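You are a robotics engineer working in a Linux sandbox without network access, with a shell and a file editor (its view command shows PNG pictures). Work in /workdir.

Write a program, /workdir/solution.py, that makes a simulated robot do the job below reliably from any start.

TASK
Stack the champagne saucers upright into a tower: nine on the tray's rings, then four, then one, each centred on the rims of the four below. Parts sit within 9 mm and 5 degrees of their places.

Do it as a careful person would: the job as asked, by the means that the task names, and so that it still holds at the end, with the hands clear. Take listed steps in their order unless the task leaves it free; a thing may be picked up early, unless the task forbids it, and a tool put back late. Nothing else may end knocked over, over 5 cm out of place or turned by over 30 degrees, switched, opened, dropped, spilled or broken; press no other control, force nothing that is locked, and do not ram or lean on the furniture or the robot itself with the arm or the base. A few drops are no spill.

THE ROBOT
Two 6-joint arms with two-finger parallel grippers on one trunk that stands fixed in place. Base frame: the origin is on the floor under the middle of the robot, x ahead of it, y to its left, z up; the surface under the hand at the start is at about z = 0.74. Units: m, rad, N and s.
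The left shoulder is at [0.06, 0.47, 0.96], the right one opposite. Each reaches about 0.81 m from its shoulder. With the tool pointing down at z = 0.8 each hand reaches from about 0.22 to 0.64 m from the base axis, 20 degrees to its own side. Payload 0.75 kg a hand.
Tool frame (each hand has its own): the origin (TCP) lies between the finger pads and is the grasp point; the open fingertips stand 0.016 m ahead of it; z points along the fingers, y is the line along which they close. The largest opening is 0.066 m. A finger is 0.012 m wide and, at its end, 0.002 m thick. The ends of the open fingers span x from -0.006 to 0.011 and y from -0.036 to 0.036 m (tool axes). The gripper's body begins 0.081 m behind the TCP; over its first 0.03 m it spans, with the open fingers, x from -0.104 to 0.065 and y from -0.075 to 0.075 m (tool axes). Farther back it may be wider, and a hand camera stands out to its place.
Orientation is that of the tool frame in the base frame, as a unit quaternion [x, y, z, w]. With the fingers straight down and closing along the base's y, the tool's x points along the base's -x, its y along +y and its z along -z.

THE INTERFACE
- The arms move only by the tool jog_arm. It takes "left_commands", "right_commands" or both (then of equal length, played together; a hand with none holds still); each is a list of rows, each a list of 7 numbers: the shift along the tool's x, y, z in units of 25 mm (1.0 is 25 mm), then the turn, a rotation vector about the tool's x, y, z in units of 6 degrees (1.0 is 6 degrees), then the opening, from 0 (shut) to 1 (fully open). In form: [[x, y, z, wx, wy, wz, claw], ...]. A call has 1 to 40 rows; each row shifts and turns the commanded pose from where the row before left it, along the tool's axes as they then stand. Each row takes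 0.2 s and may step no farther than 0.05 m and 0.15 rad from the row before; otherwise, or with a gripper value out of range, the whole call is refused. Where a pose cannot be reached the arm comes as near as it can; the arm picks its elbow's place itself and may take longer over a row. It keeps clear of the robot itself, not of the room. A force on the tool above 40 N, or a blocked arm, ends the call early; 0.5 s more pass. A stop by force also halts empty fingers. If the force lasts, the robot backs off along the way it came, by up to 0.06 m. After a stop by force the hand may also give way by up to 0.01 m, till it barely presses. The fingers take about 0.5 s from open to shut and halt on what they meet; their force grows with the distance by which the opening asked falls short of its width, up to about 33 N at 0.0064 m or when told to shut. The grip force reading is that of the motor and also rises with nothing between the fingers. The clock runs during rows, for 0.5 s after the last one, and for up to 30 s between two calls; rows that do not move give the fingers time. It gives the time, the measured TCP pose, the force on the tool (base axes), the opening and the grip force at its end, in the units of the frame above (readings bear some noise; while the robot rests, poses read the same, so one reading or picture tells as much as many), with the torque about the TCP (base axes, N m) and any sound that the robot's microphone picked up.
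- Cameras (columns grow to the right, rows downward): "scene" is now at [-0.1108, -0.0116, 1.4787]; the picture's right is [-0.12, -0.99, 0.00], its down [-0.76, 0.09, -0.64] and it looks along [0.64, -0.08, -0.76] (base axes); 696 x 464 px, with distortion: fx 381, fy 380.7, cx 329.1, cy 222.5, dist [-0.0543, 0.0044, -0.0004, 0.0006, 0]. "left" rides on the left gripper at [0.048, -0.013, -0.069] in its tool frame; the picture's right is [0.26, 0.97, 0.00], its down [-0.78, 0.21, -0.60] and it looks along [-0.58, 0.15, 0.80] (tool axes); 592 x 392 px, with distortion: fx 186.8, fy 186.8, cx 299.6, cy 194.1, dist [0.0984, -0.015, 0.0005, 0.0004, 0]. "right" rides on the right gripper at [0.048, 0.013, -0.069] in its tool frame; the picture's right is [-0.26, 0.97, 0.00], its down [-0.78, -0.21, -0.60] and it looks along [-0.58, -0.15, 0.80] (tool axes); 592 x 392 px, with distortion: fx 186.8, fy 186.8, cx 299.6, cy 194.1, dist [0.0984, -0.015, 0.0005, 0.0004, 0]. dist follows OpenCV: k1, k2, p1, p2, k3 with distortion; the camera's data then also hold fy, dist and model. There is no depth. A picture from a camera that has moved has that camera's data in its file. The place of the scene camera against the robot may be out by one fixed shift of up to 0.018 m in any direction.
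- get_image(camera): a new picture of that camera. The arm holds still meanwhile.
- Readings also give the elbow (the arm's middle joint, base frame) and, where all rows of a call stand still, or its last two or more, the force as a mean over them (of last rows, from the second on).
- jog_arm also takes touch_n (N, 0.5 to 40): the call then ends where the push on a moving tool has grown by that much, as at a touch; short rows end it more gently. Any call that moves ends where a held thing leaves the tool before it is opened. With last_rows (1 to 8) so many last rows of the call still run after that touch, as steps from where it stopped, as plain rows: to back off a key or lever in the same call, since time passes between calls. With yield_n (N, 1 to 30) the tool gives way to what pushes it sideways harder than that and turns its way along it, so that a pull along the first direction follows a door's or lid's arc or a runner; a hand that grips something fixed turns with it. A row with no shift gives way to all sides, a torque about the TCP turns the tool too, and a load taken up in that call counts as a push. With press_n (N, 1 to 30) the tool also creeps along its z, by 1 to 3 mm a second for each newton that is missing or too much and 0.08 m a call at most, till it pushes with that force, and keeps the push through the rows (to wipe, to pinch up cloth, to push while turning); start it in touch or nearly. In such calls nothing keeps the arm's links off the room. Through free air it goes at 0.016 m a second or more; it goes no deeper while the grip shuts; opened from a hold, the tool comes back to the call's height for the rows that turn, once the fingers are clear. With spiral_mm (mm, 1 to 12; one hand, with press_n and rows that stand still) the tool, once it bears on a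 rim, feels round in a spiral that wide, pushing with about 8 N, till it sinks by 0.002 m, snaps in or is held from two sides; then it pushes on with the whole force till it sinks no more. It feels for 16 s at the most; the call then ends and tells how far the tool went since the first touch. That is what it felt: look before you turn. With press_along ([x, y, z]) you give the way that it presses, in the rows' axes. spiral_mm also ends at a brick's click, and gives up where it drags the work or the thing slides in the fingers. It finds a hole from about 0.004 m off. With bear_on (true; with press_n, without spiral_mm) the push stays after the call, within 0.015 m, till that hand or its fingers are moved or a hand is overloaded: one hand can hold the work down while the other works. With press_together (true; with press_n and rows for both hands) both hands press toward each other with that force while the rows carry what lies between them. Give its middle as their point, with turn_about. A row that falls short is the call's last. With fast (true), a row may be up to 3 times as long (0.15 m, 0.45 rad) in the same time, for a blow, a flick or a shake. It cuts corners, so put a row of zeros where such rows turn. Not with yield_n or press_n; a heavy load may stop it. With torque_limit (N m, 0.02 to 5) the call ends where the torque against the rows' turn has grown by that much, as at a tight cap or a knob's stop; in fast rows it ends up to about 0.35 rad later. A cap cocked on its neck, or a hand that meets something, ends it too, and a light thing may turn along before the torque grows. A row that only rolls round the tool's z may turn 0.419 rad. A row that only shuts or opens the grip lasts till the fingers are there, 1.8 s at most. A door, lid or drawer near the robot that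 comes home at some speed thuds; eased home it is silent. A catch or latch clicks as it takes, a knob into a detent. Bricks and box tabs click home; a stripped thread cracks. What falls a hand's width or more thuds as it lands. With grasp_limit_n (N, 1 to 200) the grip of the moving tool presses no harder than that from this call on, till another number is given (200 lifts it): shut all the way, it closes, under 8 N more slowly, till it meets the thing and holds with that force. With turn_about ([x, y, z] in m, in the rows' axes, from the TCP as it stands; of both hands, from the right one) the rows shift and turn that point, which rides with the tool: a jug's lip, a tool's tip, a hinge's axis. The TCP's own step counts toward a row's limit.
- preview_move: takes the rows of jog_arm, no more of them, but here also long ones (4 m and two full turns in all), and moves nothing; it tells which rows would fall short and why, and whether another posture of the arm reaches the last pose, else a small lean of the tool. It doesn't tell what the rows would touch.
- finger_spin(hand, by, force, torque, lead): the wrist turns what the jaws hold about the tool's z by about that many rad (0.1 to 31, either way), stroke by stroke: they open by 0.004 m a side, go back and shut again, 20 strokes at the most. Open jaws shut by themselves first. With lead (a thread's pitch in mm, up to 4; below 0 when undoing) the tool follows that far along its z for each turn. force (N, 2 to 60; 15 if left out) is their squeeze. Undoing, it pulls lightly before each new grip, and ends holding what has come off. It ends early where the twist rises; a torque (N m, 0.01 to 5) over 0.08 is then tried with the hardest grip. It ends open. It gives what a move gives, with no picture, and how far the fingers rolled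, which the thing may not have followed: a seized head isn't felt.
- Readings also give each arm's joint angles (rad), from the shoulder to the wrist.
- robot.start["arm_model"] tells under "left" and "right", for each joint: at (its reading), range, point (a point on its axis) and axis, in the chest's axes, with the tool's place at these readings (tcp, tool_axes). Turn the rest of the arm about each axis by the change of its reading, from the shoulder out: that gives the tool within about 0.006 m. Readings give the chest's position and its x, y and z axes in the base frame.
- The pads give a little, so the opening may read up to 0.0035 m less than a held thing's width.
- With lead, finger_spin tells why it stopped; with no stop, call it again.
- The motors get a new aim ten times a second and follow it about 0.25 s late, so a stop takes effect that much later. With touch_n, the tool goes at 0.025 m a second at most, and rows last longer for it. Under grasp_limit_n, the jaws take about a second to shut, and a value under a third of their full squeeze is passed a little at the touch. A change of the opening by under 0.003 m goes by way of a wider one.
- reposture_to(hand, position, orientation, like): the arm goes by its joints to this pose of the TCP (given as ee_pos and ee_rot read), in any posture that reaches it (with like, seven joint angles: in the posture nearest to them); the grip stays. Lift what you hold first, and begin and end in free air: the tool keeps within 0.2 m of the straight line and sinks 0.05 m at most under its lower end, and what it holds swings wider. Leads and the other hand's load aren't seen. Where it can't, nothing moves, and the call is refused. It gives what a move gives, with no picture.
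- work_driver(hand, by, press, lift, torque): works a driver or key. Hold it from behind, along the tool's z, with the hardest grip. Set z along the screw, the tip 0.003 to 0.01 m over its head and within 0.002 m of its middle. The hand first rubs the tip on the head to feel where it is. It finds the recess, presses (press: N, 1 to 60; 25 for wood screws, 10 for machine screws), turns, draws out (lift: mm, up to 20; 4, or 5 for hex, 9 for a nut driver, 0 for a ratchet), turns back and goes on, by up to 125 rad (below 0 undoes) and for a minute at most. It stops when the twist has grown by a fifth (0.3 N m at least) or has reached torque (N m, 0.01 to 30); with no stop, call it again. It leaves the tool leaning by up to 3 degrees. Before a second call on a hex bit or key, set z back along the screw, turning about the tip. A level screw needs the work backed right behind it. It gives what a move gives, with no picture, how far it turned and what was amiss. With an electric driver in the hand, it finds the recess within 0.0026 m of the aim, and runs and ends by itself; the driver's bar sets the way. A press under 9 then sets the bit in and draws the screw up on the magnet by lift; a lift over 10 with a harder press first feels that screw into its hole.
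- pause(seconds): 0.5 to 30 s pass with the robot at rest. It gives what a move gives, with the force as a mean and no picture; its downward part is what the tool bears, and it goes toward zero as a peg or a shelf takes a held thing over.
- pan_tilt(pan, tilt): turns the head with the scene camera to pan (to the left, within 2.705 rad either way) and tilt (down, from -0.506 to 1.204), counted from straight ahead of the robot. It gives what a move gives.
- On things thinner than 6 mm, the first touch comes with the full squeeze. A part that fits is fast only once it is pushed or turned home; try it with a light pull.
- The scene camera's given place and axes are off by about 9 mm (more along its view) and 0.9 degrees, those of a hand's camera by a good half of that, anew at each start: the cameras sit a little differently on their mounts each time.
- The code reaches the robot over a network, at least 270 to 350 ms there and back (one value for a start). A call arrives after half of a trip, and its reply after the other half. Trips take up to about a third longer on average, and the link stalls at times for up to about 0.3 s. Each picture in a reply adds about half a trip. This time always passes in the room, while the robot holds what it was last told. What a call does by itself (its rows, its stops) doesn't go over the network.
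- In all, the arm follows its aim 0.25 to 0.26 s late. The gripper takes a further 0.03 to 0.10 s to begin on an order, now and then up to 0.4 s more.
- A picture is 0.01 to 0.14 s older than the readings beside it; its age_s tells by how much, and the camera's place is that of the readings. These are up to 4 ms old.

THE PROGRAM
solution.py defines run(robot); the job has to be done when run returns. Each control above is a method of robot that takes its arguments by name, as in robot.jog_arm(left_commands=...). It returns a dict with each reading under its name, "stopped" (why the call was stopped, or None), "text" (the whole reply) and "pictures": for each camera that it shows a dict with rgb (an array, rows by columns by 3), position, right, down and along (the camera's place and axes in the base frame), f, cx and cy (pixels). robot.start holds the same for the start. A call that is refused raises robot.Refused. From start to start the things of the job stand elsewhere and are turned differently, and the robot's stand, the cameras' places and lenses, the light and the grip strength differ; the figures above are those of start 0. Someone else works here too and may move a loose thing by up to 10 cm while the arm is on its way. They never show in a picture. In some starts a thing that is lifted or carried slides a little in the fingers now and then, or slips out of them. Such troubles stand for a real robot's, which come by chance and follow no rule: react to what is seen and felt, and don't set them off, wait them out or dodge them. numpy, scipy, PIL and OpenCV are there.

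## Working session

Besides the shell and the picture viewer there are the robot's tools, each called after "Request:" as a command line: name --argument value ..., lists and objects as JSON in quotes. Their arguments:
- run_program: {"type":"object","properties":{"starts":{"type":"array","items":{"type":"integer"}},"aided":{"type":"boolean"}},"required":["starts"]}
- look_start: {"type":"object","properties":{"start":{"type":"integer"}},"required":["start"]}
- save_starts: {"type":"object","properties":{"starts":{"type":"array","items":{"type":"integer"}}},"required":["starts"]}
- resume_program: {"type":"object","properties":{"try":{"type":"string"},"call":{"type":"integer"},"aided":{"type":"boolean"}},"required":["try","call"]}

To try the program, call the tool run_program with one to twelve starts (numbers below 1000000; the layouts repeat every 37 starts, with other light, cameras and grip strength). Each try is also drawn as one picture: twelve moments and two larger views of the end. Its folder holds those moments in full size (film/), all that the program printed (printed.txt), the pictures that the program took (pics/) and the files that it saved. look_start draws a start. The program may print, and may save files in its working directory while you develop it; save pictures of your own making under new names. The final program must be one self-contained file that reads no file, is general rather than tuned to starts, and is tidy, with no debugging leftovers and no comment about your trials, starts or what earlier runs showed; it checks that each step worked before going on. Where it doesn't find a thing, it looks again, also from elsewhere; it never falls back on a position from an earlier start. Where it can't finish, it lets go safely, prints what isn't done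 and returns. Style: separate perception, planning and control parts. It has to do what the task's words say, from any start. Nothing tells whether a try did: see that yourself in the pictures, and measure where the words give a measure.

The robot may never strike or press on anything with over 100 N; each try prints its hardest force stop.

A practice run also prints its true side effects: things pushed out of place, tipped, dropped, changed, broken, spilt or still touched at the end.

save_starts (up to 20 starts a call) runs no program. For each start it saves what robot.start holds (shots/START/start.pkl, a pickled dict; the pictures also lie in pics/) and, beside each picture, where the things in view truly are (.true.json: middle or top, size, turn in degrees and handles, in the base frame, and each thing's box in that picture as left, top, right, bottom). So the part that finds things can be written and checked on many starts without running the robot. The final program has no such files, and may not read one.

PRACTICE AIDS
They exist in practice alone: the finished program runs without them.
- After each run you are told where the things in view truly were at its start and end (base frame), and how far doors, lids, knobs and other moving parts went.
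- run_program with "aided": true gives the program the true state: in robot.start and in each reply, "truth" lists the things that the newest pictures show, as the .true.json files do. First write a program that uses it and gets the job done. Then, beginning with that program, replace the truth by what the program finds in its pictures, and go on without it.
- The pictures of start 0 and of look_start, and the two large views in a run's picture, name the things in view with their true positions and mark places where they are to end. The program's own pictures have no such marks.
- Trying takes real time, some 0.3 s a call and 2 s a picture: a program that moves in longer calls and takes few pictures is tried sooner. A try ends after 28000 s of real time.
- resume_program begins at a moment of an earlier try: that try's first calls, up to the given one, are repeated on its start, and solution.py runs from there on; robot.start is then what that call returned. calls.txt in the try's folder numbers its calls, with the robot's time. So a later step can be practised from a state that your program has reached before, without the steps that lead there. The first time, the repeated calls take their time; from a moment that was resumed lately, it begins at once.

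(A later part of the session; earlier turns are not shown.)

View /workdir/tmp/a.png

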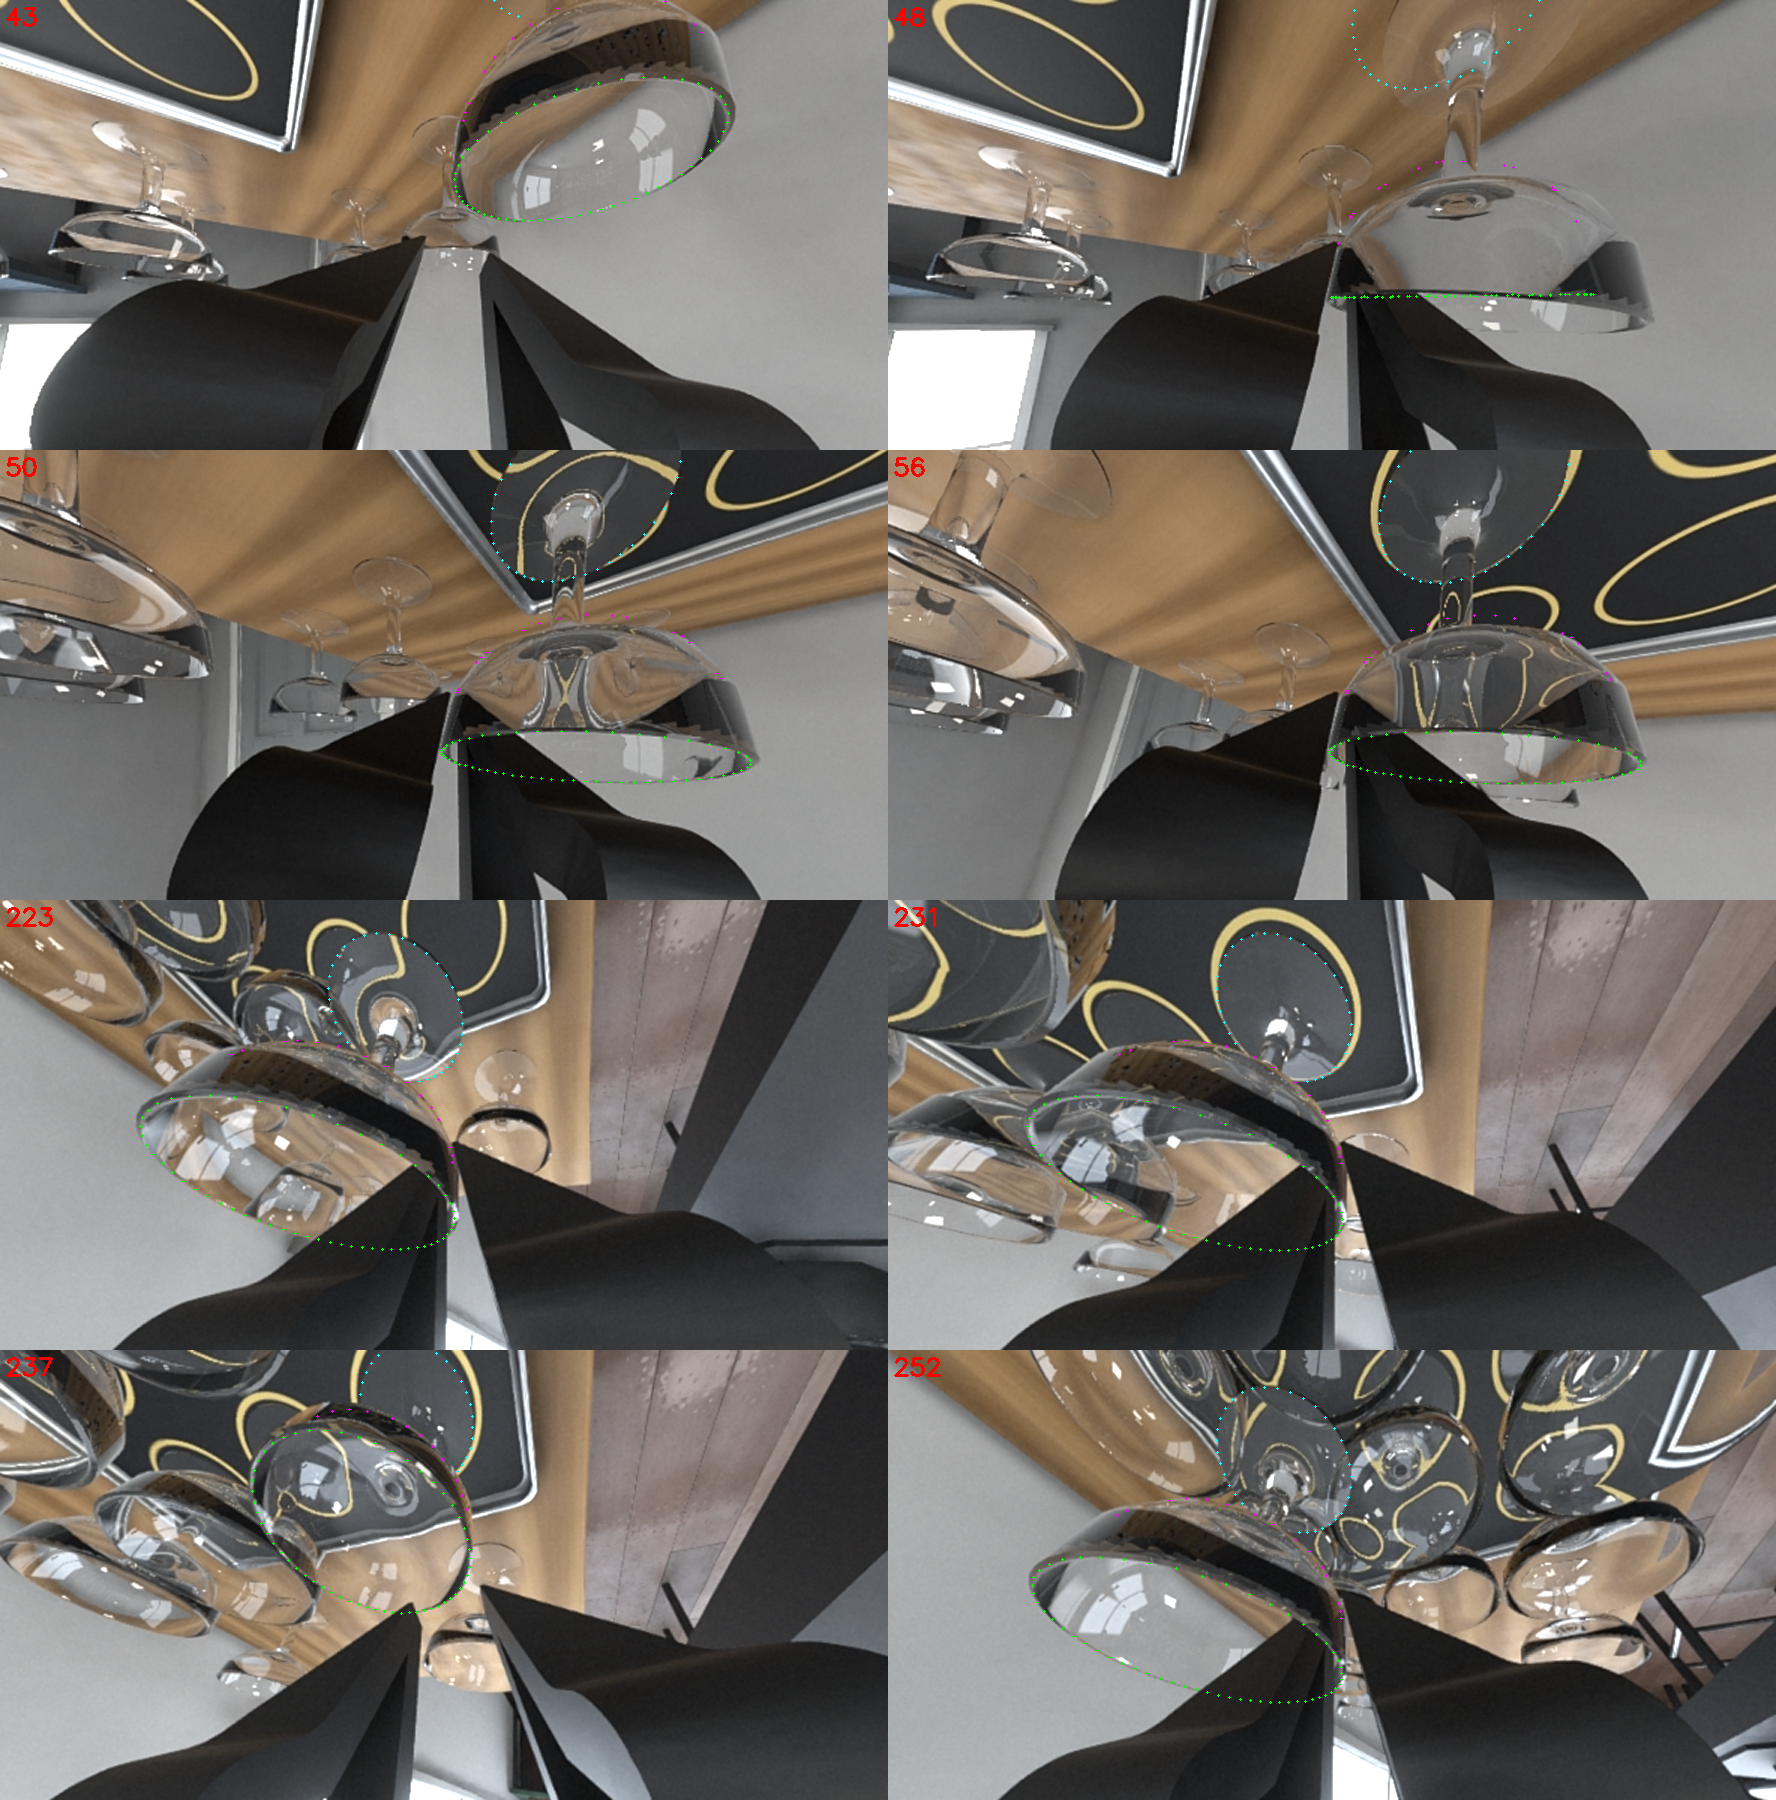

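```bash
cd /workdir; ls; wc -l src/*.py dev/*.py; cat build.sh; cat src/10_geometry.py
```

```text
build.sh
dev
pics
runs
shots
solution.py
src
start0
tmp
   181 src/10_geometry.py
   147 src/20_tray.py
   196 src/30_glass.py
   270 src/40_planning.py
    95 src/50_control.py
   160 src/60_job.py
    31 dev/a1.py
    37 dev/a2.py
    28 dev/a3.py
    17 dev/a4.py
    14 dev/a5.py
     9 dev/a6.py
    13 dev/a7.py
     5 dev/b1.py
    21 dev/b2.py
    12 dev/b3.py
    17 dev/b4.py
    19 dev/b5.py
     9 dev/b6.py
    35 dev/base.py
     8 dev/c1.py
     9 dev/c2.py
    21 dev/common.py
    10 dev/d1.py
     5 dev/d2.py
    13 dev/d3.py
    19 dev/d4.py
    22 dev/d5.py
     6 dev/d6.py
    15 dev/jrig.py
    20 dev/kin.py
    27 dev/lib.py
    24 dev/logs.py
    49 dev/mock.py
    10 dev/plot.py
    61 dev/probe.py
   424 dev/probe2.py
    61 dev/ringfit.py
    61 dev/tail.py
  2181 total
cd /workdir; if [ "$1" = final ]; then cat src/[0-9]*.py > solution.py; else cat src/[0-9]*.py dev/tail.py > solution.py; fi
"""Stack fourteen champagne saucers into a tower of nine, four and one on the tray's rings."""
from dataclasses import dataclass, field
from itertools import product, takewhile

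import cv2
import numpy as np
from scipy.ndimage import gaussian_filter1d, map_coordinates
from scipy.optimize import linear_sum_assignment
from scipy.spatial.transform import Rotation

# ======================================================================================
# Geometry: rigid motions, the arm's kinematics, the camera, the sizes of the things
# ======================================================================================

SIDES = ("left", "right")
UP = np.array([0.0, 0.0, 1.0])

TABLE_Z = 0.74
MAT_Z = 0.745
TRAY_EDGE_Z = 0.754
RING_PITCH = 0.0854
RING_RADIUS = 0.034
TRAY_HALF = 0.145

GLASS_HEIGHT = 0.100
RIM_RADIUS = 0.040
FOOT_RADIUS = 0.031


def rot_x(angle):
    c, s = np.cos(angle), np.sin(angle)
    return np.array([[1, 0, 0], [0, c, -s], [0, s, c]])


def rot_y(angle):
    c, s = np.cos(angle), np.sin(angle)
    return np.array([[c, 0, s], [0, 1, 0], [-s, 0, c]])


def rot_z(angle):
    c, s = np.cos(angle), np.sin(angle)
    return np.array([[c, -s, 0], [s, c, 0], [0, 0, 1]])


def rotation(vector):
    return cv2.Rodrigues(np.asarray(vector, float))[0]


def rotation_vector(matrix):
    return Rotation.from_matrix(matrix).as_rotvec()


def pose(position=(0, 0, 0), axes=np.eye(3)):
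    result = np.eye(4)
    result[:3, :3], result[:3, 3] = axes, position
    return result


def small_pose(six):
    return pose(six[:3], rotation(six[3:]))


def inverse(frame):
    return pose(-frame[:3, :3].T @ frame[:3, 3], frame[:3, :3].T)


def carried(frame, points):
    return points @ frame[:3, :3].T + frame[:3, 3]


def shifted(frame, shift):
    return pose(frame[:3, 3] + shift, frame[:3, :3])


def length(vectors):
    return np.linalg.norm(vectors, axis=-1)


def unit(vectors):
    return vectors / length(vectors)[..., None]


def circle(count):
    """Unit vectors spread evenly round the z axis."""
    angle = np.arange(count) * 2 * np.pi / count
    return np.stack([np.cos(angle), np.sin(angle), np.zeros(count)], -1)


def jacobian(function, at, step=1e-6):
    """The function's value and its derivatives, the latter along a new last axis."""
    value = function(at)
    return value, np.stack([(function(at + step * e) - value) / step for e in np.eye(len(at))], -1)


class Chain:
    """One arm's kinematics. Joints: waist, shoulder, elbow, forearm roll, wrist pitch, spin."""

    UPPER_ARM = np.array([0.05955, 0.0, 0.3])
    FOREARM = 0.3
    HAND = 0.1997
    TOOL_AXES = np.array([[0.0, 0, 1], [0, 1, 0], [-1, 0, 0]])
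    REAL_JOINTS = [0, 1, 3, 4, 5, 6]

    def __init__(self, side, start):
        model = start["arm_model"][side]
        self.shoulder = np.add(start["chest position"], model["point"][1])
        self.signs = np.array([-1, 1, 1, -1, 1, -1.0]) if side == "left" else np.ones(6)
        self.low, self.high = np.sort(np.array(model["range"])[self.REAL_JOINTS] * self.signs[:, None]).T

    def from_reading(self, angles):
        return np.array(angles)[self.REAL_JOINTS] * self.signs

    def elbow(self, q):
        return self.shoulder + rot_z(q[0]) @ rot_y(q[1]) @ self.UPPER_ARM

    def forward(self, q):
        forearm = rot_z(q[0]) @ rot_y(q[1] + q[2] - np.pi / 2)
        hand = forearm @ rot_x(q[3]) @ rot_y(q[4]) @ rot_x(q[5])
        return pose(self.elbow(q) + forearm[:, 0] * self.FOREARM + hand[:, 0] * self.HAND, hand @ self.TOOL_AXES)

    def backward(self, tool):
        """The joint angles for a tool pose with the elbow up, or None beyond reach. Limits are not checked."""
        wrist = tool[:3, 3] - tool[:3, 2] * self.HAND - self.shoulder
        upper, crook = length(self.UPPER_ARM), np.arctan2(self.UPPER_ARM[0], self.UPPER_ARM[2])
        cosine = (wrist @ wrist - upper ** 2 - self.FOREARM ** 2) / (2 * upper * self.FOREARM)
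        if abs(cosine) > 1:
            return None
        bend = np.arccos(cosine)
        waist = np.arctan2(wrist[1], wrist[0])
        shoulder = (np.arctan2(length(wrist[:2]), wrist[2]) - crook
                    - np.arctan2(self.FOREARM * np.sin(bend), upper + self.FOREARM * cosine))
        hand = (rot_z(waist) @ rot_y(shoulder + bend + crook - np.pi / 2)).T @ tool[:3, :3] @ self.TOOL_AXES.T
        return np.array([waist, shoulder, bend + crook, np.arctan2(hand[1, 0], -hand[2, 0]),
                         np.arccos(np.clip(hand[0, 0], -1, 1)), np.arctan2(hand[0, 1], hand[0, 2])])


class View:
    """A picture with its lens and the camera's pose (x right, y down, z along)."""

    def __init__(self, picture):
        self.rgb = np.asarray(picture["rgb"], np.float32)
        self.focal = np.array([picture["f"], picture.get("fy", picture["f"])])
        self.centre = np.array([picture["cx"], picture["cy"]])
        self.distortion = np.asarray(picture.get("dist", np.zeros(5)), float)
        axes = np.array([picture["right"], picture["down"], picture["along"]]).T
        self.given = pose(picture["position"], Rotation.from_matrix(axes).as_matrix())
        self.pose = self.given
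        self.hidden = np.zeros(self.rgb.shape[:2], bool)

    def project(self, points, camera=None):
        """Pixels of points; those far outside the field of view land well off the picture."""
        local = carried(inverse(self.pose if camera is None else camera), points)
        depth = np.maximum(local[..., 2], 1e-4)
        x, y = local[..., 0] / depth, local[..., 1] / depth
        r2 = np.minimum(x * x + y * y, 4.0)
        k1, k2, p1, p2, k3 = self.distortion
        k = 1 + r2 * (k1 + r2 * (k2 + r2 * k3))
        bent = np.stack([x * k + 2 * p1 * x * y + p2 * (r2 + 2 * x * x),
                         y * k + 2 * p2 * x * y + p1 * (r2 + 2 * y * y)], -1)
        return np.where(((r2 < 4) & (local[..., 2] > 1e-3))[..., None], bent * self.focal + self.centre, -999.0)

    def normals(self, points, tangents):
        """Pixels of points on a curve, and the curve's unit normals in the picture."""
        pixels = self.project(points)
        along = self.project(points + 1e-4 * tangents) - pixels + 1e-9
        return pixels, unit(along[..., ::-1] * [1, -1])


def sample(image, pixels, outside=np.nan):
    return map_coordinates(image, [pixels[..., 1], pixels[..., 0]], order=1, cval=outside)


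@dataclass
class Tray:
    x: float
    y: float
    yaw: float

    @property
    def frame(self):
        return pose([self.x, self.y, MAT_Z], rot_z(self.yaw))
```

```bash
cd /workdir; cat src/20_tray.py; cat src/30_glass.py
```

```text
# ======================================================================================
# Perception: the tray's rings, and the calibration of arms and cameras on them
# ======================================================================================

RING_CENTRES = RING_PITCH * np.array([(i, j, 0.0) for i in (-1, 0, 1) for j in (-1, 0, 1)])
RING_POINTS = (RING_CENTRES[:, None] + RING_RADIUS * circle(30)).reshape(-1, 3)
RING_TANGENTS = np.tile(np.cross(UP, circle(30)), (9, 1))


def level_grid(centre, half, step, z):
    """Points of a level square; the first index runs along x."""
    offsets = np.arange(-half, half + step / 2, step)
    return np.stack(np.broadcast_arrays(centre[0] + offsets[:, None], centre[1] + offsets, z), -1)


def goldness(view):
    rgb = cv2.GaussianBlur(view.rgb, (0, 0), 0.7)
    return (rgb[..., 0] + rgb[..., 1]) / 2 - rgb[..., 2]


def match_rings(view, centre, reach, yaws, scales):
    """Search the ring pattern in a top view of the mat's plane. Gives the tray and the scale it appears at."""
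    step, half = 0.002, 0.18
    grid = level_grid(centre, reach + half, step, MAT_Z)
    top = sample(goldness(view), view.project(grid), 0.0)
    lines = np.clip(top - cv2.morphologyEx(top, cv2.MORPH_OPEN, np.ones((5, 5))), 0, 30)
    lines = cv2.GaussianBlur(lines, (0, 0), 1.5)
    middle = int(round(half / step))
    best = (-np.inf,)
    for yaw in yaws:
        for scale in scales:
            pattern = np.zeros((2 * middle + 1,) * 2, np.float32)
            for column, row in (scale * RING_CENTRES @ rot_z(yaw).T)[:, 1::-1] / step + middle:
                cv2.circle(pattern, (round(column * 16), round(row * 16)),
                           round(scale * RING_RADIUS / step * 16), 1.0, shift=4)
            scores = cv2.matchTemplate(lines, pattern - pattern.mean(), cv2.TM_CCORR) / pattern.sum()
            i, j = np.unravel_index(scores.argmax(), scores.shape)
            best = max(best, (scores[i, j], *grid[i + middle, j + middle, :2], yaw, scale))
    return Tray(*best[1:4]), best[4]


@dataclass
class RingMarks:
    """Where points of the rings (tray frame) were found in a view, each measured along a normal."""
    view: View
    points: np.ndarray
    pixels: np.ndarray
    normals: np.ndarray

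    def misses(self, camera, tray_frame):
        seen = self.view.project(carried(tray_frame, self.points), camera)
        return ((seen - self.pixels) * self.normals).sum(-1)


def mark_rings(view, tray_frame, reach):
    """Find the gold lines within `reach` pixels of where they are expected."""
    pixels, normals = view.normals(carried(tray_frame, RING_POINTS), RING_TANGENTS @ tray_frame[:3, :3].T)
    flank = 16
    offsets = np.arange(-4 * reach - flank, 4 * reach + flank + 1) / 4
    profiles = sample(goldness(view), pixels[:, None] + normals[:, None] * offsets[:, None])
    inside = np.isfinite(profiles).all(1)
    profiles = np.nan_to_num(profiles)
    before, on, after = profiles[:, :-2 * flank], profiles[:, flank:-flank], profiles[:, 2 * flank:]
    peak = gaussian_filter1d(on - (before + after) / 2, 3, axis=1).argmax(1)
    contrast = (on - np.maximum(before, after))[np.arange(len(peak)), peak]
    found = inside & (contrast > 8) & (peak > 0) & (peak < on.shape[1] - 1)
    pixels = pixels + normals * offsets[flank + peak, None]
    return RingMarks(view, RING_POINTS[found], pixels[found], normals[found])


def robust_fit(misses, start, mean, spread, scale, rounds=4):
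    """Gauss-Newton with Cauchy weights on pixel misses and a Gaussian prior."""
    values, prior = np.array(start, float), np.diag(np.asarray(spread) ** -2.0)
    for _ in range(rounds):
        miss, slopes = jacobian(misses, values)
        step = np.zeros(len(values))
        for _ in range(3):
            weighted = slopes.T / (scale ** 2 + (miss + slopes @ step) ** 2)
            step = -np.linalg.solve(weighted @ slopes + prior, weighted @ miss + prior @ (values - mean))
        values += step
    return values


def register_on_rings(view, tray, spread):
    """Correct a view's camera pose so that it shows the rings where the tray is. Gives the marks, or None."""
    seen, scale = match_rings(view, (tray.x, tray.y), 0.06, tray.yaw + np.radians(np.arange(-8, 9, 2)),
                              (0.94, 0.97, 1.0, 1.03, 1.06))
    pixels = view.project(carried(seen.frame, scale * RING_POINTS))
    inside = pixels[:, 0] > -999
    points, first, zero = carried(tray.frame, RING_POINTS[inside]), view.pose, np.zeros(6)
    change = robust_fit(lambda c: (view.project(points, first @ small_pose(c)) - pixels[inside]).ravel(),
                        zero, zero, spread, 20.0)
    for reach in (7, 5, 3, 2):
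        view.pose = first @ small_pose(change)
        marks = mark_rings(view, tray.frame, reach)
        change = robust_fit(lambda c: marks.misses(first @ small_pose(c), tray.frame), change, zero, spread,
                            reach / 4, rounds=2)
    view.pose = first @ small_pose(change)
    return marks if (np.abs(marks.misses(view.pose, tray.frame)) < 0.8).sum() > 100 else None


class ArmModel:
    """An arm as it truly is: its joints' zero errors and its camera's error on the mount."""

    SPREAD = np.array([0.02, 0.01, 0.01, 0.05, 0.04, 0.05] + [0.007] * 3 + [0.008] * 3)

    def __init__(self, chain):
        self.chain = chain
        self.errors = np.zeros(12)

    def tool(self, q):
        return self.chain.forward(q + self.errors[:6])

    def camera(self, q, given, errors=None):
        errors = self.errors if errors is None else errors
        on_tool = inverse(self.chain.forward(q)) @ given
        return self.chain.forward(q + errors[:6]) @ small_pose(errors[6:]) @ on_tool

    def joints_for(self, tool):
        """Motor angles that bring the true tool to this pose in a sound posture, or None."""
        q = self.chain.backward(tool)
        if q is None:
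            return None
        q = q - self.errors[:6]
        sound = (np.all(q > self.chain.low + 0.06) and np.all(q < self.chain.high - 0.06)
                 and q[2] > 0.42 and q[4] > 0.3 and abs(q[3]) < 1.5)
        return q if sound else None


def calibrate(models, shots, tray):
    """Fit both arms' errors and the tray's place to shots of (side, joint angles, ring marks)."""
    part = {"left": slice(0, 12), "right": slice(12, 24)}

    def shot_misses(values):
        frame = Tray(*values[24:]).frame
        return [marks.misses(models[side].camera(q, marks.view.given, values[part[side]]), frame)
                for side, q, marks in shots]

    values = mean = np.r_[np.zeros(24), tray.x, tray.y, tray.yaw]
    spread = np.r_[ArmModel.SPREAD, ArmModel.SPREAD, 0.03, 0.03, 0.05]
    for scale in (30.0, 4.0, 1.0):
        values = robust_fit(lambda v: np.concatenate(shot_misses(v)), values, mean, spread, scale, rounds=3)
    for side in SIDES:
        models[side].errors = values[part[side]]
    return Tray(*values[24:]), [np.median(np.abs(miss)) for miss in shot_misses(values)]


# ======================================================================================
# Perception: a saucer's outline, matched against the edges of a picture
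# ======================================================================================

BOWL = np.array([(0.040, 0.0), (0.0385, -0.010), (0.037, -0.020), (0.033, -0.029), (0.025, -0.037),
                 (0.014, -0.043), (0.0055, -0.047)])
FOOT_TOP = -0.098
SAUCER_POINTS = np.vstack([radius * circle(16) + z * UP for radius, z in
                           ((0.041, 0), (0.038, -0.02), (0.025, -0.038), (FOOT_RADIUS, -GLASS_HEIGHT))])
FINGER = np.array([(x * half, y, z) for z, half, faces in ((0.016, 0.004, (0.0, 0.002)), (0.0, 0.009, (0.001, 0.010)),
                                                           (-0.05, 0.027, (0.004, 0.030)))
                   for x in (-1, 1) for y in faces])


def edge_maps(rgb, directions):
    """How well each pixel shows an edge or a thin line (0 to 1), for each of some directions across it."""
    image = np.log(rgb + 30)
    u, v = np.meshgrid(*[np.arange(-7, 8)] * 2)
    strengths = []
    for angle in np.arange(directions) * np.pi / directions:
        across, along = u * np.cos(angle) + v * np.sin(angle), v * np.cos(angle) - u * np.sin(angle)
        bell = np.exp(-(across ** 2 + (along / 2.8) ** 2) / 2)
        step, line = across * bell, (across ** 2 - np.average(across ** 2, weights=bell)) * bell
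        power = sum(cv2.filter2D(image, -1, kernel / np.abs(kernel).sum()) ** 2 for kernel in (step, line))
        strengths.append(np.sqrt(power[..., 0] + power[..., 1] + power[..., 2]))
    strengths = np.array(strengths)
    noise, strongest = np.median(strengths[:, ::4, ::4]) + 1e-3, strengths.max(0)
    rival = np.maximum(*[share * cv2.dilate(strongest, cv2.getStructuringElement(cv2.MORPH_ELLIPSE, (size, size)))
                         for share, size in ((1.0, 5), (0.4, 11))])
    return np.maximum(strengths - noise, 0) / (rival + 1.5 * noise)


class Edges:
    """The edges of a view."""

    DIRECTIONS = 16

    def __init__(self, view):
        self.view = view
        self.maps = {0: edge_maps(view.rgb, self.DIRECTIONS)}

    def softened(self, blur):
        if blur not in self.maps:
            self.maps[blur] = np.array([cv2.GaussianBlur(m, (0, 0), blur) for m in self.maps[0]])
        return self.maps[blur]

    def along(self, points, tangents, blur=0):
        """The evidence at points of curves; NaN where they are out of sight."""
        pixels, normals = self.view.normals(points, tangents)
        turn = np.rint(np.arctan2(normals[..., 1], normals[..., 0]) * self.DIRECTIONS / np.pi).astype(int)
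        height, width = self.view.hidden.shape
        x, y = np.clip(pixels[..., 0], 0, width - 1.001), np.clip(pixels[..., 1], 0, height - 1.001)
        column, row = x.astype(int), y.astype(int)
        seen = ~self.view.hidden[row, column] & (x == pixels[..., 0]) & (y == pixels[..., 1])
        flat, at = self.softened(blur).ravel(), (turn % self.DIRECTIONS * height + row) * width + column
        x, y = x - column, y - row
        value = ((flat[at] * (1 - x) + flat[at + 1] * x) * (1 - y)
                 + (flat[at + width] * (1 - x) + flat[at + width + 1] * x) * y)
        return np.where(seen, value, np.nan)


def outline(eye, bowl=None):
    """Points and tangents of what is seen of a saucer from `eye`: the rim, the bowl's contour, the foot's edge.

    All is in the saucer's frame, whose origin is the middle of the rim."""
    bowl = BOWL if bowl is None else bowl
    heights = np.linspace(bowl[-1, 1], 0, 48)
    radii = np.interp(heights, bowl[::-1, 1], bowl[::-1, 0])
    rim, foot = circle(56), circle(40)
    rings = (radii[:, None, None] * circle(120) + heights[:, None, None] * UP).reshape(-1, 3)
    look = unit(-eye - [0, 0, 0.015])
    sideways = unit(np.cross(look, [0.3, 0.01, 1.0] if abs(look[2]) < 0.9 else [1.0, 0, 0]))
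    axes = np.array([sideways, np.cross(look, sideways), look]).T

    def flat(points):
        local = (points - eye) @ axes
        return local[:, :2] / local[:, 2:]

    fan = circle(40)
    chosen = rings[(flat(rings) @ fan[:, :2].T).argmax(0)]
    lower = chosen[:, 2] < -0.002
    contour_tangents = np.cross(UP, fan) @ axes.T
    foot_points = FOOT_RADIUS * foot + FOOT_TOP * UP
    beside_bowl = ((flat(foot_points) @ fan[:, :2].T) > (flat(chosen) * fan[:, :2]).sum(1) + 0.015).any(1)
    return [(bowl[0, 0] * rim, np.cross(UP, rim)), (chosen[lower], contour_tangents[lower]),
            (foot_points[beside_bowl], np.cross(UP, foot)[beside_bowl])]


def outline_scores(edges, saucer, candidates, blur=0):
    """Mean evidence along rim, bowl and foot for candidate poses near `saucer`, with the counts of points in sight."""
    parts = outline(carried(inverse(saucer), edges.view.pose[:3, 3]))
    points, tangents = (np.concatenate(column) for column in zip(*parts))
    turns = candidates[:, :3, :3].transpose(0, 2, 1)
    values = edges.along(points @ turns + candidates[:, None, :3, 3], tangents @ turns, blur)
    return np.split(values, np.cumsum([len(part[0]) for part in parts])[:-1], axis=1)


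def moved_about(saucer, pivot, changes):
    """Poses of a saucer after shifts and turns (rows of six) in the axes of `pivot`."""
    motions = np.tile(np.eye(4), (len(changes), 1, 1))
    motions[:, :3, :3], motions[:, :3, 3] = Rotation.from_rotvec(changes[:, 3:]).as_matrix(), changes[:, :3]
    return pivot @ motions @ inverse(pivot) @ saucer


def fit_outline(edges, saucer, pivot, spread, count=1500):
    """Search the saucer's pose by annealed sampling. `spread` is its uncertainty along and about the pivot's axes."""
    random, spread = np.random.default_rng(0), np.asarray(spread, float)
    draws, best = random.normal(size=(2 * count, 6)) * (spread > 0), saucer
    for blur, jitter in ((3, 0.35), (3, 0.25), (2, 0.18), (2, 0.12), (1, 0.08), (1, 0.05), (0, 0.03), (0, 0.015), (0, 0)):
        candidates = moved_about(saucer, pivot, draws * spread)
        values = np.hstack(outline_scores(edges, best, candidates, blur))
        scores = np.nansum(values - 0.2, axis=1) - 0.25 * (draws ** 2).sum(1)
        order = np.argsort(-scores)[:count // 20]
        best, parents = candidates[order[0]], draws[order]
        pairs = random.integers(len(parents), size=(3, count))
        draws = np.vstack([parents, parents[pairs[0]] + 0.4 * (parents[pairs[1]] - parents[pairs[2]])
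                           + jitter * random.normal(size=(count, 6)) * (spread > 0)])
    return best, scores.max()


def rim_map(view, grid):
    """For each point of a level grid: the evidence for a rim round it, and how far the view may be trusted there."""
    pixels = view.project(grid).astype(np.float32)
    top = cv2.remap(view.rgb, pixels, None, cv2.INTER_LINEAR, borderMode=cv2.BORDER_REPLICATE)
    seen = cv2.remap(np.float32(~view.hidden), pixels, None, cv2.INTER_NEAREST)
    maps = edge_maps(top, 8) * seen
    radius = RIM_RADIUS / (grid[1, 0, 0] - grid[0, 0, 0])
    u, v = np.meshgrid(*[np.arange(-int(radius) - 3, int(radius) + 4)] * 2)
    ring = np.exp(-(np.hypot(u, v) - radius) ** 2 / 2)
    ring /= ring.sum()
    turn = np.rint(np.arctan2(v, u) * 8 / np.pi) % 8
    share = cv2.filter2D(seen, -1, ring)
    arcs = np.array([cv2.filter2D(maps[k] - maps[(k + 4) % 8], -1, 8 * ring * (turn == k)) for k in range(8)])
    evidence = np.sort(arcs, axis=0)[:6].mean(0)
    rays = view.pose[:3, 3] - grid
    sharpness = view.focal[0] * rays[..., 2] / length(rays) ** 2
    steep = np.clip((rays[..., 2] / length(rays) - 0.35) / 0.3, 0, 1)
    return evidence / np.maximum(share, 0.3), np.clip(2 * share - 1, 0, 1) * steep * np.clip(sharpness / 500, 0, 1)


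def hide(view, points):
    """Leave out of a view the part that a convex thing with these corners covers."""
    pixels = view.project(points)
    pixels = np.rint(pixels[pixels[:, 0] > -999]).astype(np.int32)
    if len(pixels) > 2:
        mask = cv2.fillConvexPoly(np.zeros(view.hidden.shape, np.uint8), cv2.convexHull(pixels), 1)
        view.hidden |= cv2.dilate(mask, np.ones((9, 9))) > 0


def hide_fingers(view, tool, opening):
    for sign in (-1, 1):
        corners = (FINGER + [0, opening / 2, 0]) * [1, sign, 1]
        hide(view, carried(tool, np.linspace(corners[:, None], corners[None], 8).reshape(-1, 3)))


def find_saucers(views, tray, stacked):
    """The rims of the saucers that stand on the table, the clearest first, each with its evidence."""
    grid = level_grid((0.48, 0.0), 0.62, 0.002, TABLE_Z + GLASS_HEIGHT)[130:-130]
    total, weight = 0.0, 0.1
    for view in views:
        hide(view, carried(tray.frame, RING_POINTS))
        for rim in stacked:
            hide(view, rim + SAUCER_POINTS)
        evidence, trust = rim_map(view, grid)
        total, weight = total + evidence * trust, weight + trust
    scores, found = total / weight, []
    scores[np.abs(carried(inverse(tray.frame), grid)[..., :2]).max(-1) < TRAY_HALF + 0.015] = 0
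    while scores.max() > 0.1:
        rim = grid[np.unravel_index(scores.argmax(), scores.shape)]
        found.append((rim, scores.max()))
        scores[length(grid - rim) < 0.072] = 0
    return found


def evidence_for(edges, saucer):
    """The mean evidence along the rim of a saucer at this pose, and along its foot."""
    rim, _, foot = (values[np.isfinite(values)] for values in outline_scores(edges, saucer, saucer[None]))
    return rim.sum() / max(len(rim), 15), foot.sum() / max(len(foot), 10)


def see_standing(edges, rim, reach):
    """The rim of the upright saucer within about `reach` of where it is expected, or None."""
    saucer, _ = fit_outline(edges, pose(rim), pose(rim), [reach / 2, reach / 2, 0.001, 0, 0, 0], 400)
    return np.r_[saucer[:2, 3], rim[2]] if evidence_for(edges, saucer)[0] > 0.45 else None


def see_held(edges, tool, hold, looseness):
    """The tool's pose in the frame of the held saucer, searched round `hold`, and how well it fits."""
    saucer = tool @ inverse(hold)
    pinch = pose(carried(tool, 0.01 * UP), saucer[:3, :3])
    saucer, score = fit_outline(edges, saucer, pinch, looseness * np.array([0.001, 0, 0.003, 0.07, 0.07, 0.13]))
    seen = inverse(saucer) @ tool
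    turn = np.arctan2(hold[1, 1], hold[0, 1]) - np.arctan2(seen[1, 1], seen[0, 1])
    return pose(axes=rot_z(turn)) @ seen, score
```

```bash
cd /workdir; cat src/40_planning.py
```

```text
# ======================================================================================
# Planning: grips, free space, routes, and which saucer goes where
# ======================================================================================

CAMERA_ON_TOOL = np.array([0.048, 0.0, -0.069])
CLEAR_SIGHT = np.array([-0.2, 0.0, 1.0])
OPENING = 0.022
HOVER = 0.045
SLOTS = [(tier, i - (2 - tier) / 2, j - (2 - tier) / 2)
         for tier in range(3) for i in range(3 - tier) for j in range(3 - tier)]
SLOT_PITCH = RING_PITCH + 0.001
IMPOSSIBLE = 100.0


class Surprise(Exception):
    """A step did not go as planned."""


def box_points(*spans):
    """Points over the surface of a box."""
    ticks = [np.linspace(low, high, int(np.ceil((high - low) / 0.022)) + 1) for low, high in spans]
    points = np.stack(np.meshgrid(*ticks), -1).reshape(-1, 3)
    return points[(points[:, :, None] == np.array(spans)).any((1, 2))]


FINGER_POINTS = np.vstack([(np.linspace(FINGER[:-4], FINGER[4:], 5).reshape(-1, 3) + [0, OPENING / 2, 0]) * [1, sign, 1]
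                           for sign in (-1, 1)])
BODY_POINTS = np.vstack([box_points((-0.035, 0.03), (-0.075, 0.075), (-0.10, -0.072)),
                         box_points((0.03, 0.065), (-0.04, 0.04), (-0.11, -0.068)),
                         box_points((-0.12, -0.035), (-0.035, 0.035), (-0.14, -0.09))])


@dataclass(frozen=True)
class Grip:
    """A pinch on the bowl's wall. `sign` tells which finger is inside, `lean` how far the hand lies back."""
    side: str
    sign: int
    lean: float

    WALL_SLOPE = np.radians(11)
    WALL_RADIUS = 0.0395

    @property
    def hold(self):
        """The tool's pose in the saucer's frame."""
        wall = rot_y(self.WALL_SLOPE) @ rot_z(self.sign * np.pi / 2) @ np.diag([1.0, -1, -1])
        tips = self.WALL_RADIUS * np.eye(3)[0] + wall @ [-0.013 * np.sin(self.lean), 0, 0.019 * np.cos(self.lean)]
        axes = wall @ rot_y(-self.lean)
        return pose(tips - 0.016 * axes[:, 2], axes)

    @property
    def cost(self):
        """The hand's camera sees rim and foot best at a small lean, with the bowl on the side it looks toward."""
        return (((np.degrees(self.lean) - 22) / 14) ** 2 * 0.5
                + 0.4 * (self.sign == (1 if self.side == "left" else -1)))


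GRIPS = [Grip(side, sign, np.radians(lean)) for side in SIDES for sign in (1, -1) for lean in (10, 20, 30, 38, 45, 52)]


@dataclass
class World:
    """What stands where; a saucer's place is the middle of its rim."""
    tray: Tray
    loose: list = field(default_factory=list)
    stacked: dict = field(default_factory=dict)
    wall: float = 0.0

    def place_of(self, slot):
        tier, i, j = slot
        return carried(self.tray.frame, np.array([i * SLOT_PITCH, j * SLOT_PITCH, (tier + 1) * GLASS_HEIGHT]))

    def rims(self):
        return self.loose + list(self.stacked.values())

    def extent(self):
        """How far ahead things stand; a wall may be right behind them."""
        return max([self.tray.x + TRAY_HALF] + [rim[0] + RIM_RADIUS for rim in self.loose])


def parked_joints(chain):
    return chain.backward(pose([0.28, 0.42 * np.sign(chain.shoulder[1]), 1.15], np.diag([-1.0, 1, -1])))


class Space:
    """The room that one arm has among the saucers, while the other is parked."""

    def __init__(self, model, rims, wall, floor=TRAY_EDGE_Z):
        self.model, self.wall, self.floor = model, wall, floor
        x, y, _ = model.chain.shoulder
        self.posts = np.array([(*rim[:2], 0.041, rim[2] - GLASS_HEIGHT, rim[2]) for rim in rims]
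                              + [(x, y, 0.08, 0.8, 1.02), (0.30, -0.42 * np.sign(y), 0.11, 1.11, 1.5)])

    def distance(self, points):
        x, y, z = points.T
        out = np.hypot(x[:, None] - self.posts[:, 0], y[:, None] - self.posts[:, 1]) - self.posts[:, 2]
        over = np.maximum(z[:, None] - self.posts[:, 4], self.posts[:, 3] - z[:, None])
        posts = np.where((out > 0) & (over > 0), np.hypot(out, over), np.maximum(out, over)).min(1)
        platform = np.maximum(x - 0.19, z - 0.835)
        return np.minimum.reduce([posts, platform, z - self.floor, self.wall + 0.022 - x])

    def clearance(self, q, hold=None):
        """The least distance of the hand, the forearm and a held saucer from anything."""
        tool = self.model.tool(q)
        points = [carried(tool, FINGER_POINTS), carried(tool, BODY_POINTS)]
        if hold is not None:
            points.append(carried(tool @ inverse(hold), SAUCER_POINTS))
        wrist = tool[:3, 3] - Chain.HAND * tool[:3, 2]
        links = np.vstack([np.linspace(wrist, wrist + 0.08 * tool[:3, 2], 3),
                           np.linspace(wrist, self.model.chain.elbow(q), 8)])
        return min(self.distance(np.vstack(points)).min(), self.distance(links).min() - 0.04)

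    def wall_gap(self, q):
        return self.wall - carried(self.model.tool(q), BODY_POINTS)[:, 0].max()

    def is_free(self, start, end, hold, margin):
        """Whether the straight way in the joints keeps the margin, or as much of it as its ends have."""
        steps = int(np.abs((end - start) * [1, 1, 1, 0.5, 0.5, 0.3]).sum() / 0.035) + 2
        first, last = (min(margin, self.clearance(q, hold) - 0.003) for q in (start, end))
        for share in np.random.default_rng(0).permutation(np.linspace(0, 1, steps + 1)[1:-1]):
            needed = min(margin, first + 0.003 * share * steps, last + 0.003 * (1 - share) * steps)
            if self.clearance(start + share * (end - start), hold) < needed:
                return False
        return True


@dataclass
class Stance:
    """A way to have a saucer at some place: its pose there and the arm's joint angles."""
    cost: float
    saucer: np.ndarray
    q: np.ndarray


def stances(model, hold, rim):
    """All sound ways to hold an upright saucer at a place, the most comfortable first."""
    found = []
    if length(rim - model.chain.shoulder) < 0.85:
        for yaw in np.radians(np.arange(0, 360, 7.5)):
            saucer = pose(rim, rot_z(yaw))
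            q = model.joints_for(saucer @ hold)
            if q is not None and model.joints_for(shifted(saucer, HOVER * UP) @ hold) is not None:
                strain = (0.5 * q[3] ** 2 + 0.05 * q[5] ** 2 + 12 * max(0.95 - q[2], 0) ** 2
                          + 6 * max(0.7 - q[4], 0) ** 2 + 6 * max(q[2] - 2.3, 0) ** 2)
                found.append(Stance(strain, saucer, q))
    return sorted(found, key=lambda stance: stance.cost)


def best_stance(space, options):
    """The stance that is best for both comfort and room, or None."""
    best = None
    for stance in options:
        if best is not None and stance.cost >= best.cost:
            break
        room, gap = space.clearance(stance.q), space.wall_gap(stance.q)
        cost = stance.cost + (max(0.016 - room, 0) / 0.007) ** 2 + (max(0.05 - gap, 0) / 0.035) ** 2
        if room > 0.002 and gap > 0 and (best is None or cost < best.cost):
            best = Stance(cost, stance.saucer, stance.q)
    return best


def raised(model, saucer, hold, height, most_tip):
    """Joint angles with the saucer's foot `height` over its place, or None.

    Where the arm is too short, the saucer tips toward the shoulder by up to `most_tip` degrees."""
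    foot = saucer[:3, 3] - GLASS_HEIGHT * UP
    axis = unit(np.cross(UP, model.chain.shoulder - foot))
    tools = (pose(foot + height * UP, rotation(axis * angle)) @ pose(-foot) @ saucer @ hold
             for angle in np.radians(np.arange(0, most_tip + 1, 1.5)))
    return next((q for q in map(model.joints_for, tools) if q is not None), None)


def ladder(model, saucer, hold):
    """Joint angles that lead straight up from the hover over a place, as far as the arm reaches."""
    rungs = (raised(model, saucer, hold, HOVER + 0.04 * k, 40 if k else 8) for k in range(9))
    return list(takewhile(lambda q: q is not None, rungs))


def route(space, ascent, descent, hold=None):
    """The way up one ladder and across to a rung of the other, as low as is free, and that rung's number."""
    margin = 0.022
    up, down = ([k for k, q in enumerate(rungs) if space.clearance(q, hold) >= margin or len(rungs) == 1]
                for rungs in (ascent, descent))
    pairs = sorted(((i, j) for i in up for j in down), key=sum)
    for across in ([], [parked_joints(space.model.chain)]):
        for i, j in pairs:
            way = [ascent[i], *across, descent[j]]
            if all(space.is_free(a, b, hold, margin) for a, b in zip(way, way[1:])):
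                return ascent[:i] + way, j
    raise Surprise("no free way was found")


class Planner:
    """Chooses the next saucer, its grip and its slot so that all the others can still follow."""

    def __init__(self, models):
        self.models = models
        self.known = {}

    def stance(self, grip, rim, others, wall):
        key = (grip, *np.round(rim, 4))
            self.known[key] = stances(self.models[grip.side], grip.hold, rim)
        return best_stance(Space(self.models[grip.side], others, wall), self.known[key])

    def costs(self, rim, others, wall):
        """For each grip, the cost of holding a saucer at this place."""
        others = [other for other in others if other is not rim]
        found = [self.stance(grip, rim, others, wall) for grip in GRIPS]
        return np.array([IMPOSSIBLE if stance is None else stance.cost for stance in found])

    def table(self, world, slots):
        """Costs by saucer, slot and grip."""
        places = {slot: world.stacked.get(slot, world.place_of(slot)) for slot in SLOTS}
        lowest = slots[0][0]
        picks, puts = {}, []
        for tier in {slot[0] for slot in slots}:
            tower = [places[s] for s in SLOTS if s in world.stacked or tier > lowest and s[0] <= min(tier, 1)]
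            picks[tier] = [self.costs(rim, world.loose + tower, world.wall) for rim in world.loose]
        for slot in slots:
            around = [places[s] for s in SLOTS if s[0] < slot[0] or s in world.stacked
                      or s[0] == slot[0] and s[1] >= slot[1]]
            puts.append(self.costs(places[slot], world.loose + around, world.wall))
        table = np.array([picks[slot[0]] for slot in slots]) + np.array(puts)[:, None] + [grip.cost for grip in GRIPS]
        weights = np.array([1.0 if slot[0] == 0 else 2.0 for slot in slots])[:, None, None]
        return np.minimum(table * weights, IMPOSSIBLE).transpose(1, 0, 2)

    def next_move(self, world, side):
        """The saucer, grip and slot of the next move, or None. `side` is the arm that is out now."""
        slots = [slot for slot in SLOTS if slot not in world.stacked]
        table = self.table(world, slots)
        moves = []
        for i, j in zip(*linear_sum_assignment(table.min(2))):
            grip = GRIPS[table[i, j].argmin()]
            if table[i, j].min() < IMPOSSIBLE and slots[j][0] == slots[0][0]:
                urgency = slots[j][1] + 3 * max(grip.lean - 0.55, 0) / 0.3 + 0.3 * (grip.side == side)
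                moves.append((urgency, world.loose[i], grip, slots[j]))
        return max(moves, key=lambda move: move[0])[1:] if moves else None


def viewpoints(space, target, distances):
    """Joint angles in free air from which the hand's camera looks at a point."""
    found = []
    for yaw, lean, roll, distance in product(np.radians(np.arange(0, 360, 30)), np.radians([-40, -20, 0, 20]),
                                             np.radians([-25, 0, 25]), distances):
        axes = rot_z(yaw) @ np.diag([-1.0, 1, -1]) @ rot_y(lean) @ rot_x(roll)
        q = space.model.joints_for(pose(target - axes @ (CAMERA_ON_TOOL + distance * unit(CLEAR_SIGHT)), axes))
        if q is not None and q[4] > 0.5 and abs(q[3]) < 1 and space.clearance(q) > 0.03:
            found.append(q)
    return found


def calibration_poses(space, tray, count):
    """The viewpoints on the rings that together tell most about the arm's errors."""
    model, rings = space.model, carried(tray.frame, RING_CENTRES[::2])

    def information(q):
        given = model.chain.forward(q) @ pose(CAMERA_ON_TOOL)
        slopes = jacobian(lambda e: carried(inverse(model.camera(q, given, e)), rings).ravel(), np.zeros(12))[1]
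        return slopes.T @ slopes / 0.001 ** 2

    options = [(q, information(q)) for q in viewpoints(space, tray.frame[:3, 3], (0.24, 0.33))]
    known, chosen = np.diag(ArmModel.SPREAD ** -2.0), []
    while options and len(chosen) < count:
        q, gain = options.pop(int(np.argmax([np.linalg.slogdet(known + gain)[1] for _, gain in options])))
        known = known + gain
        chosen.append(q)
    return sorted(chosen, key=lambda q: q[5])
```

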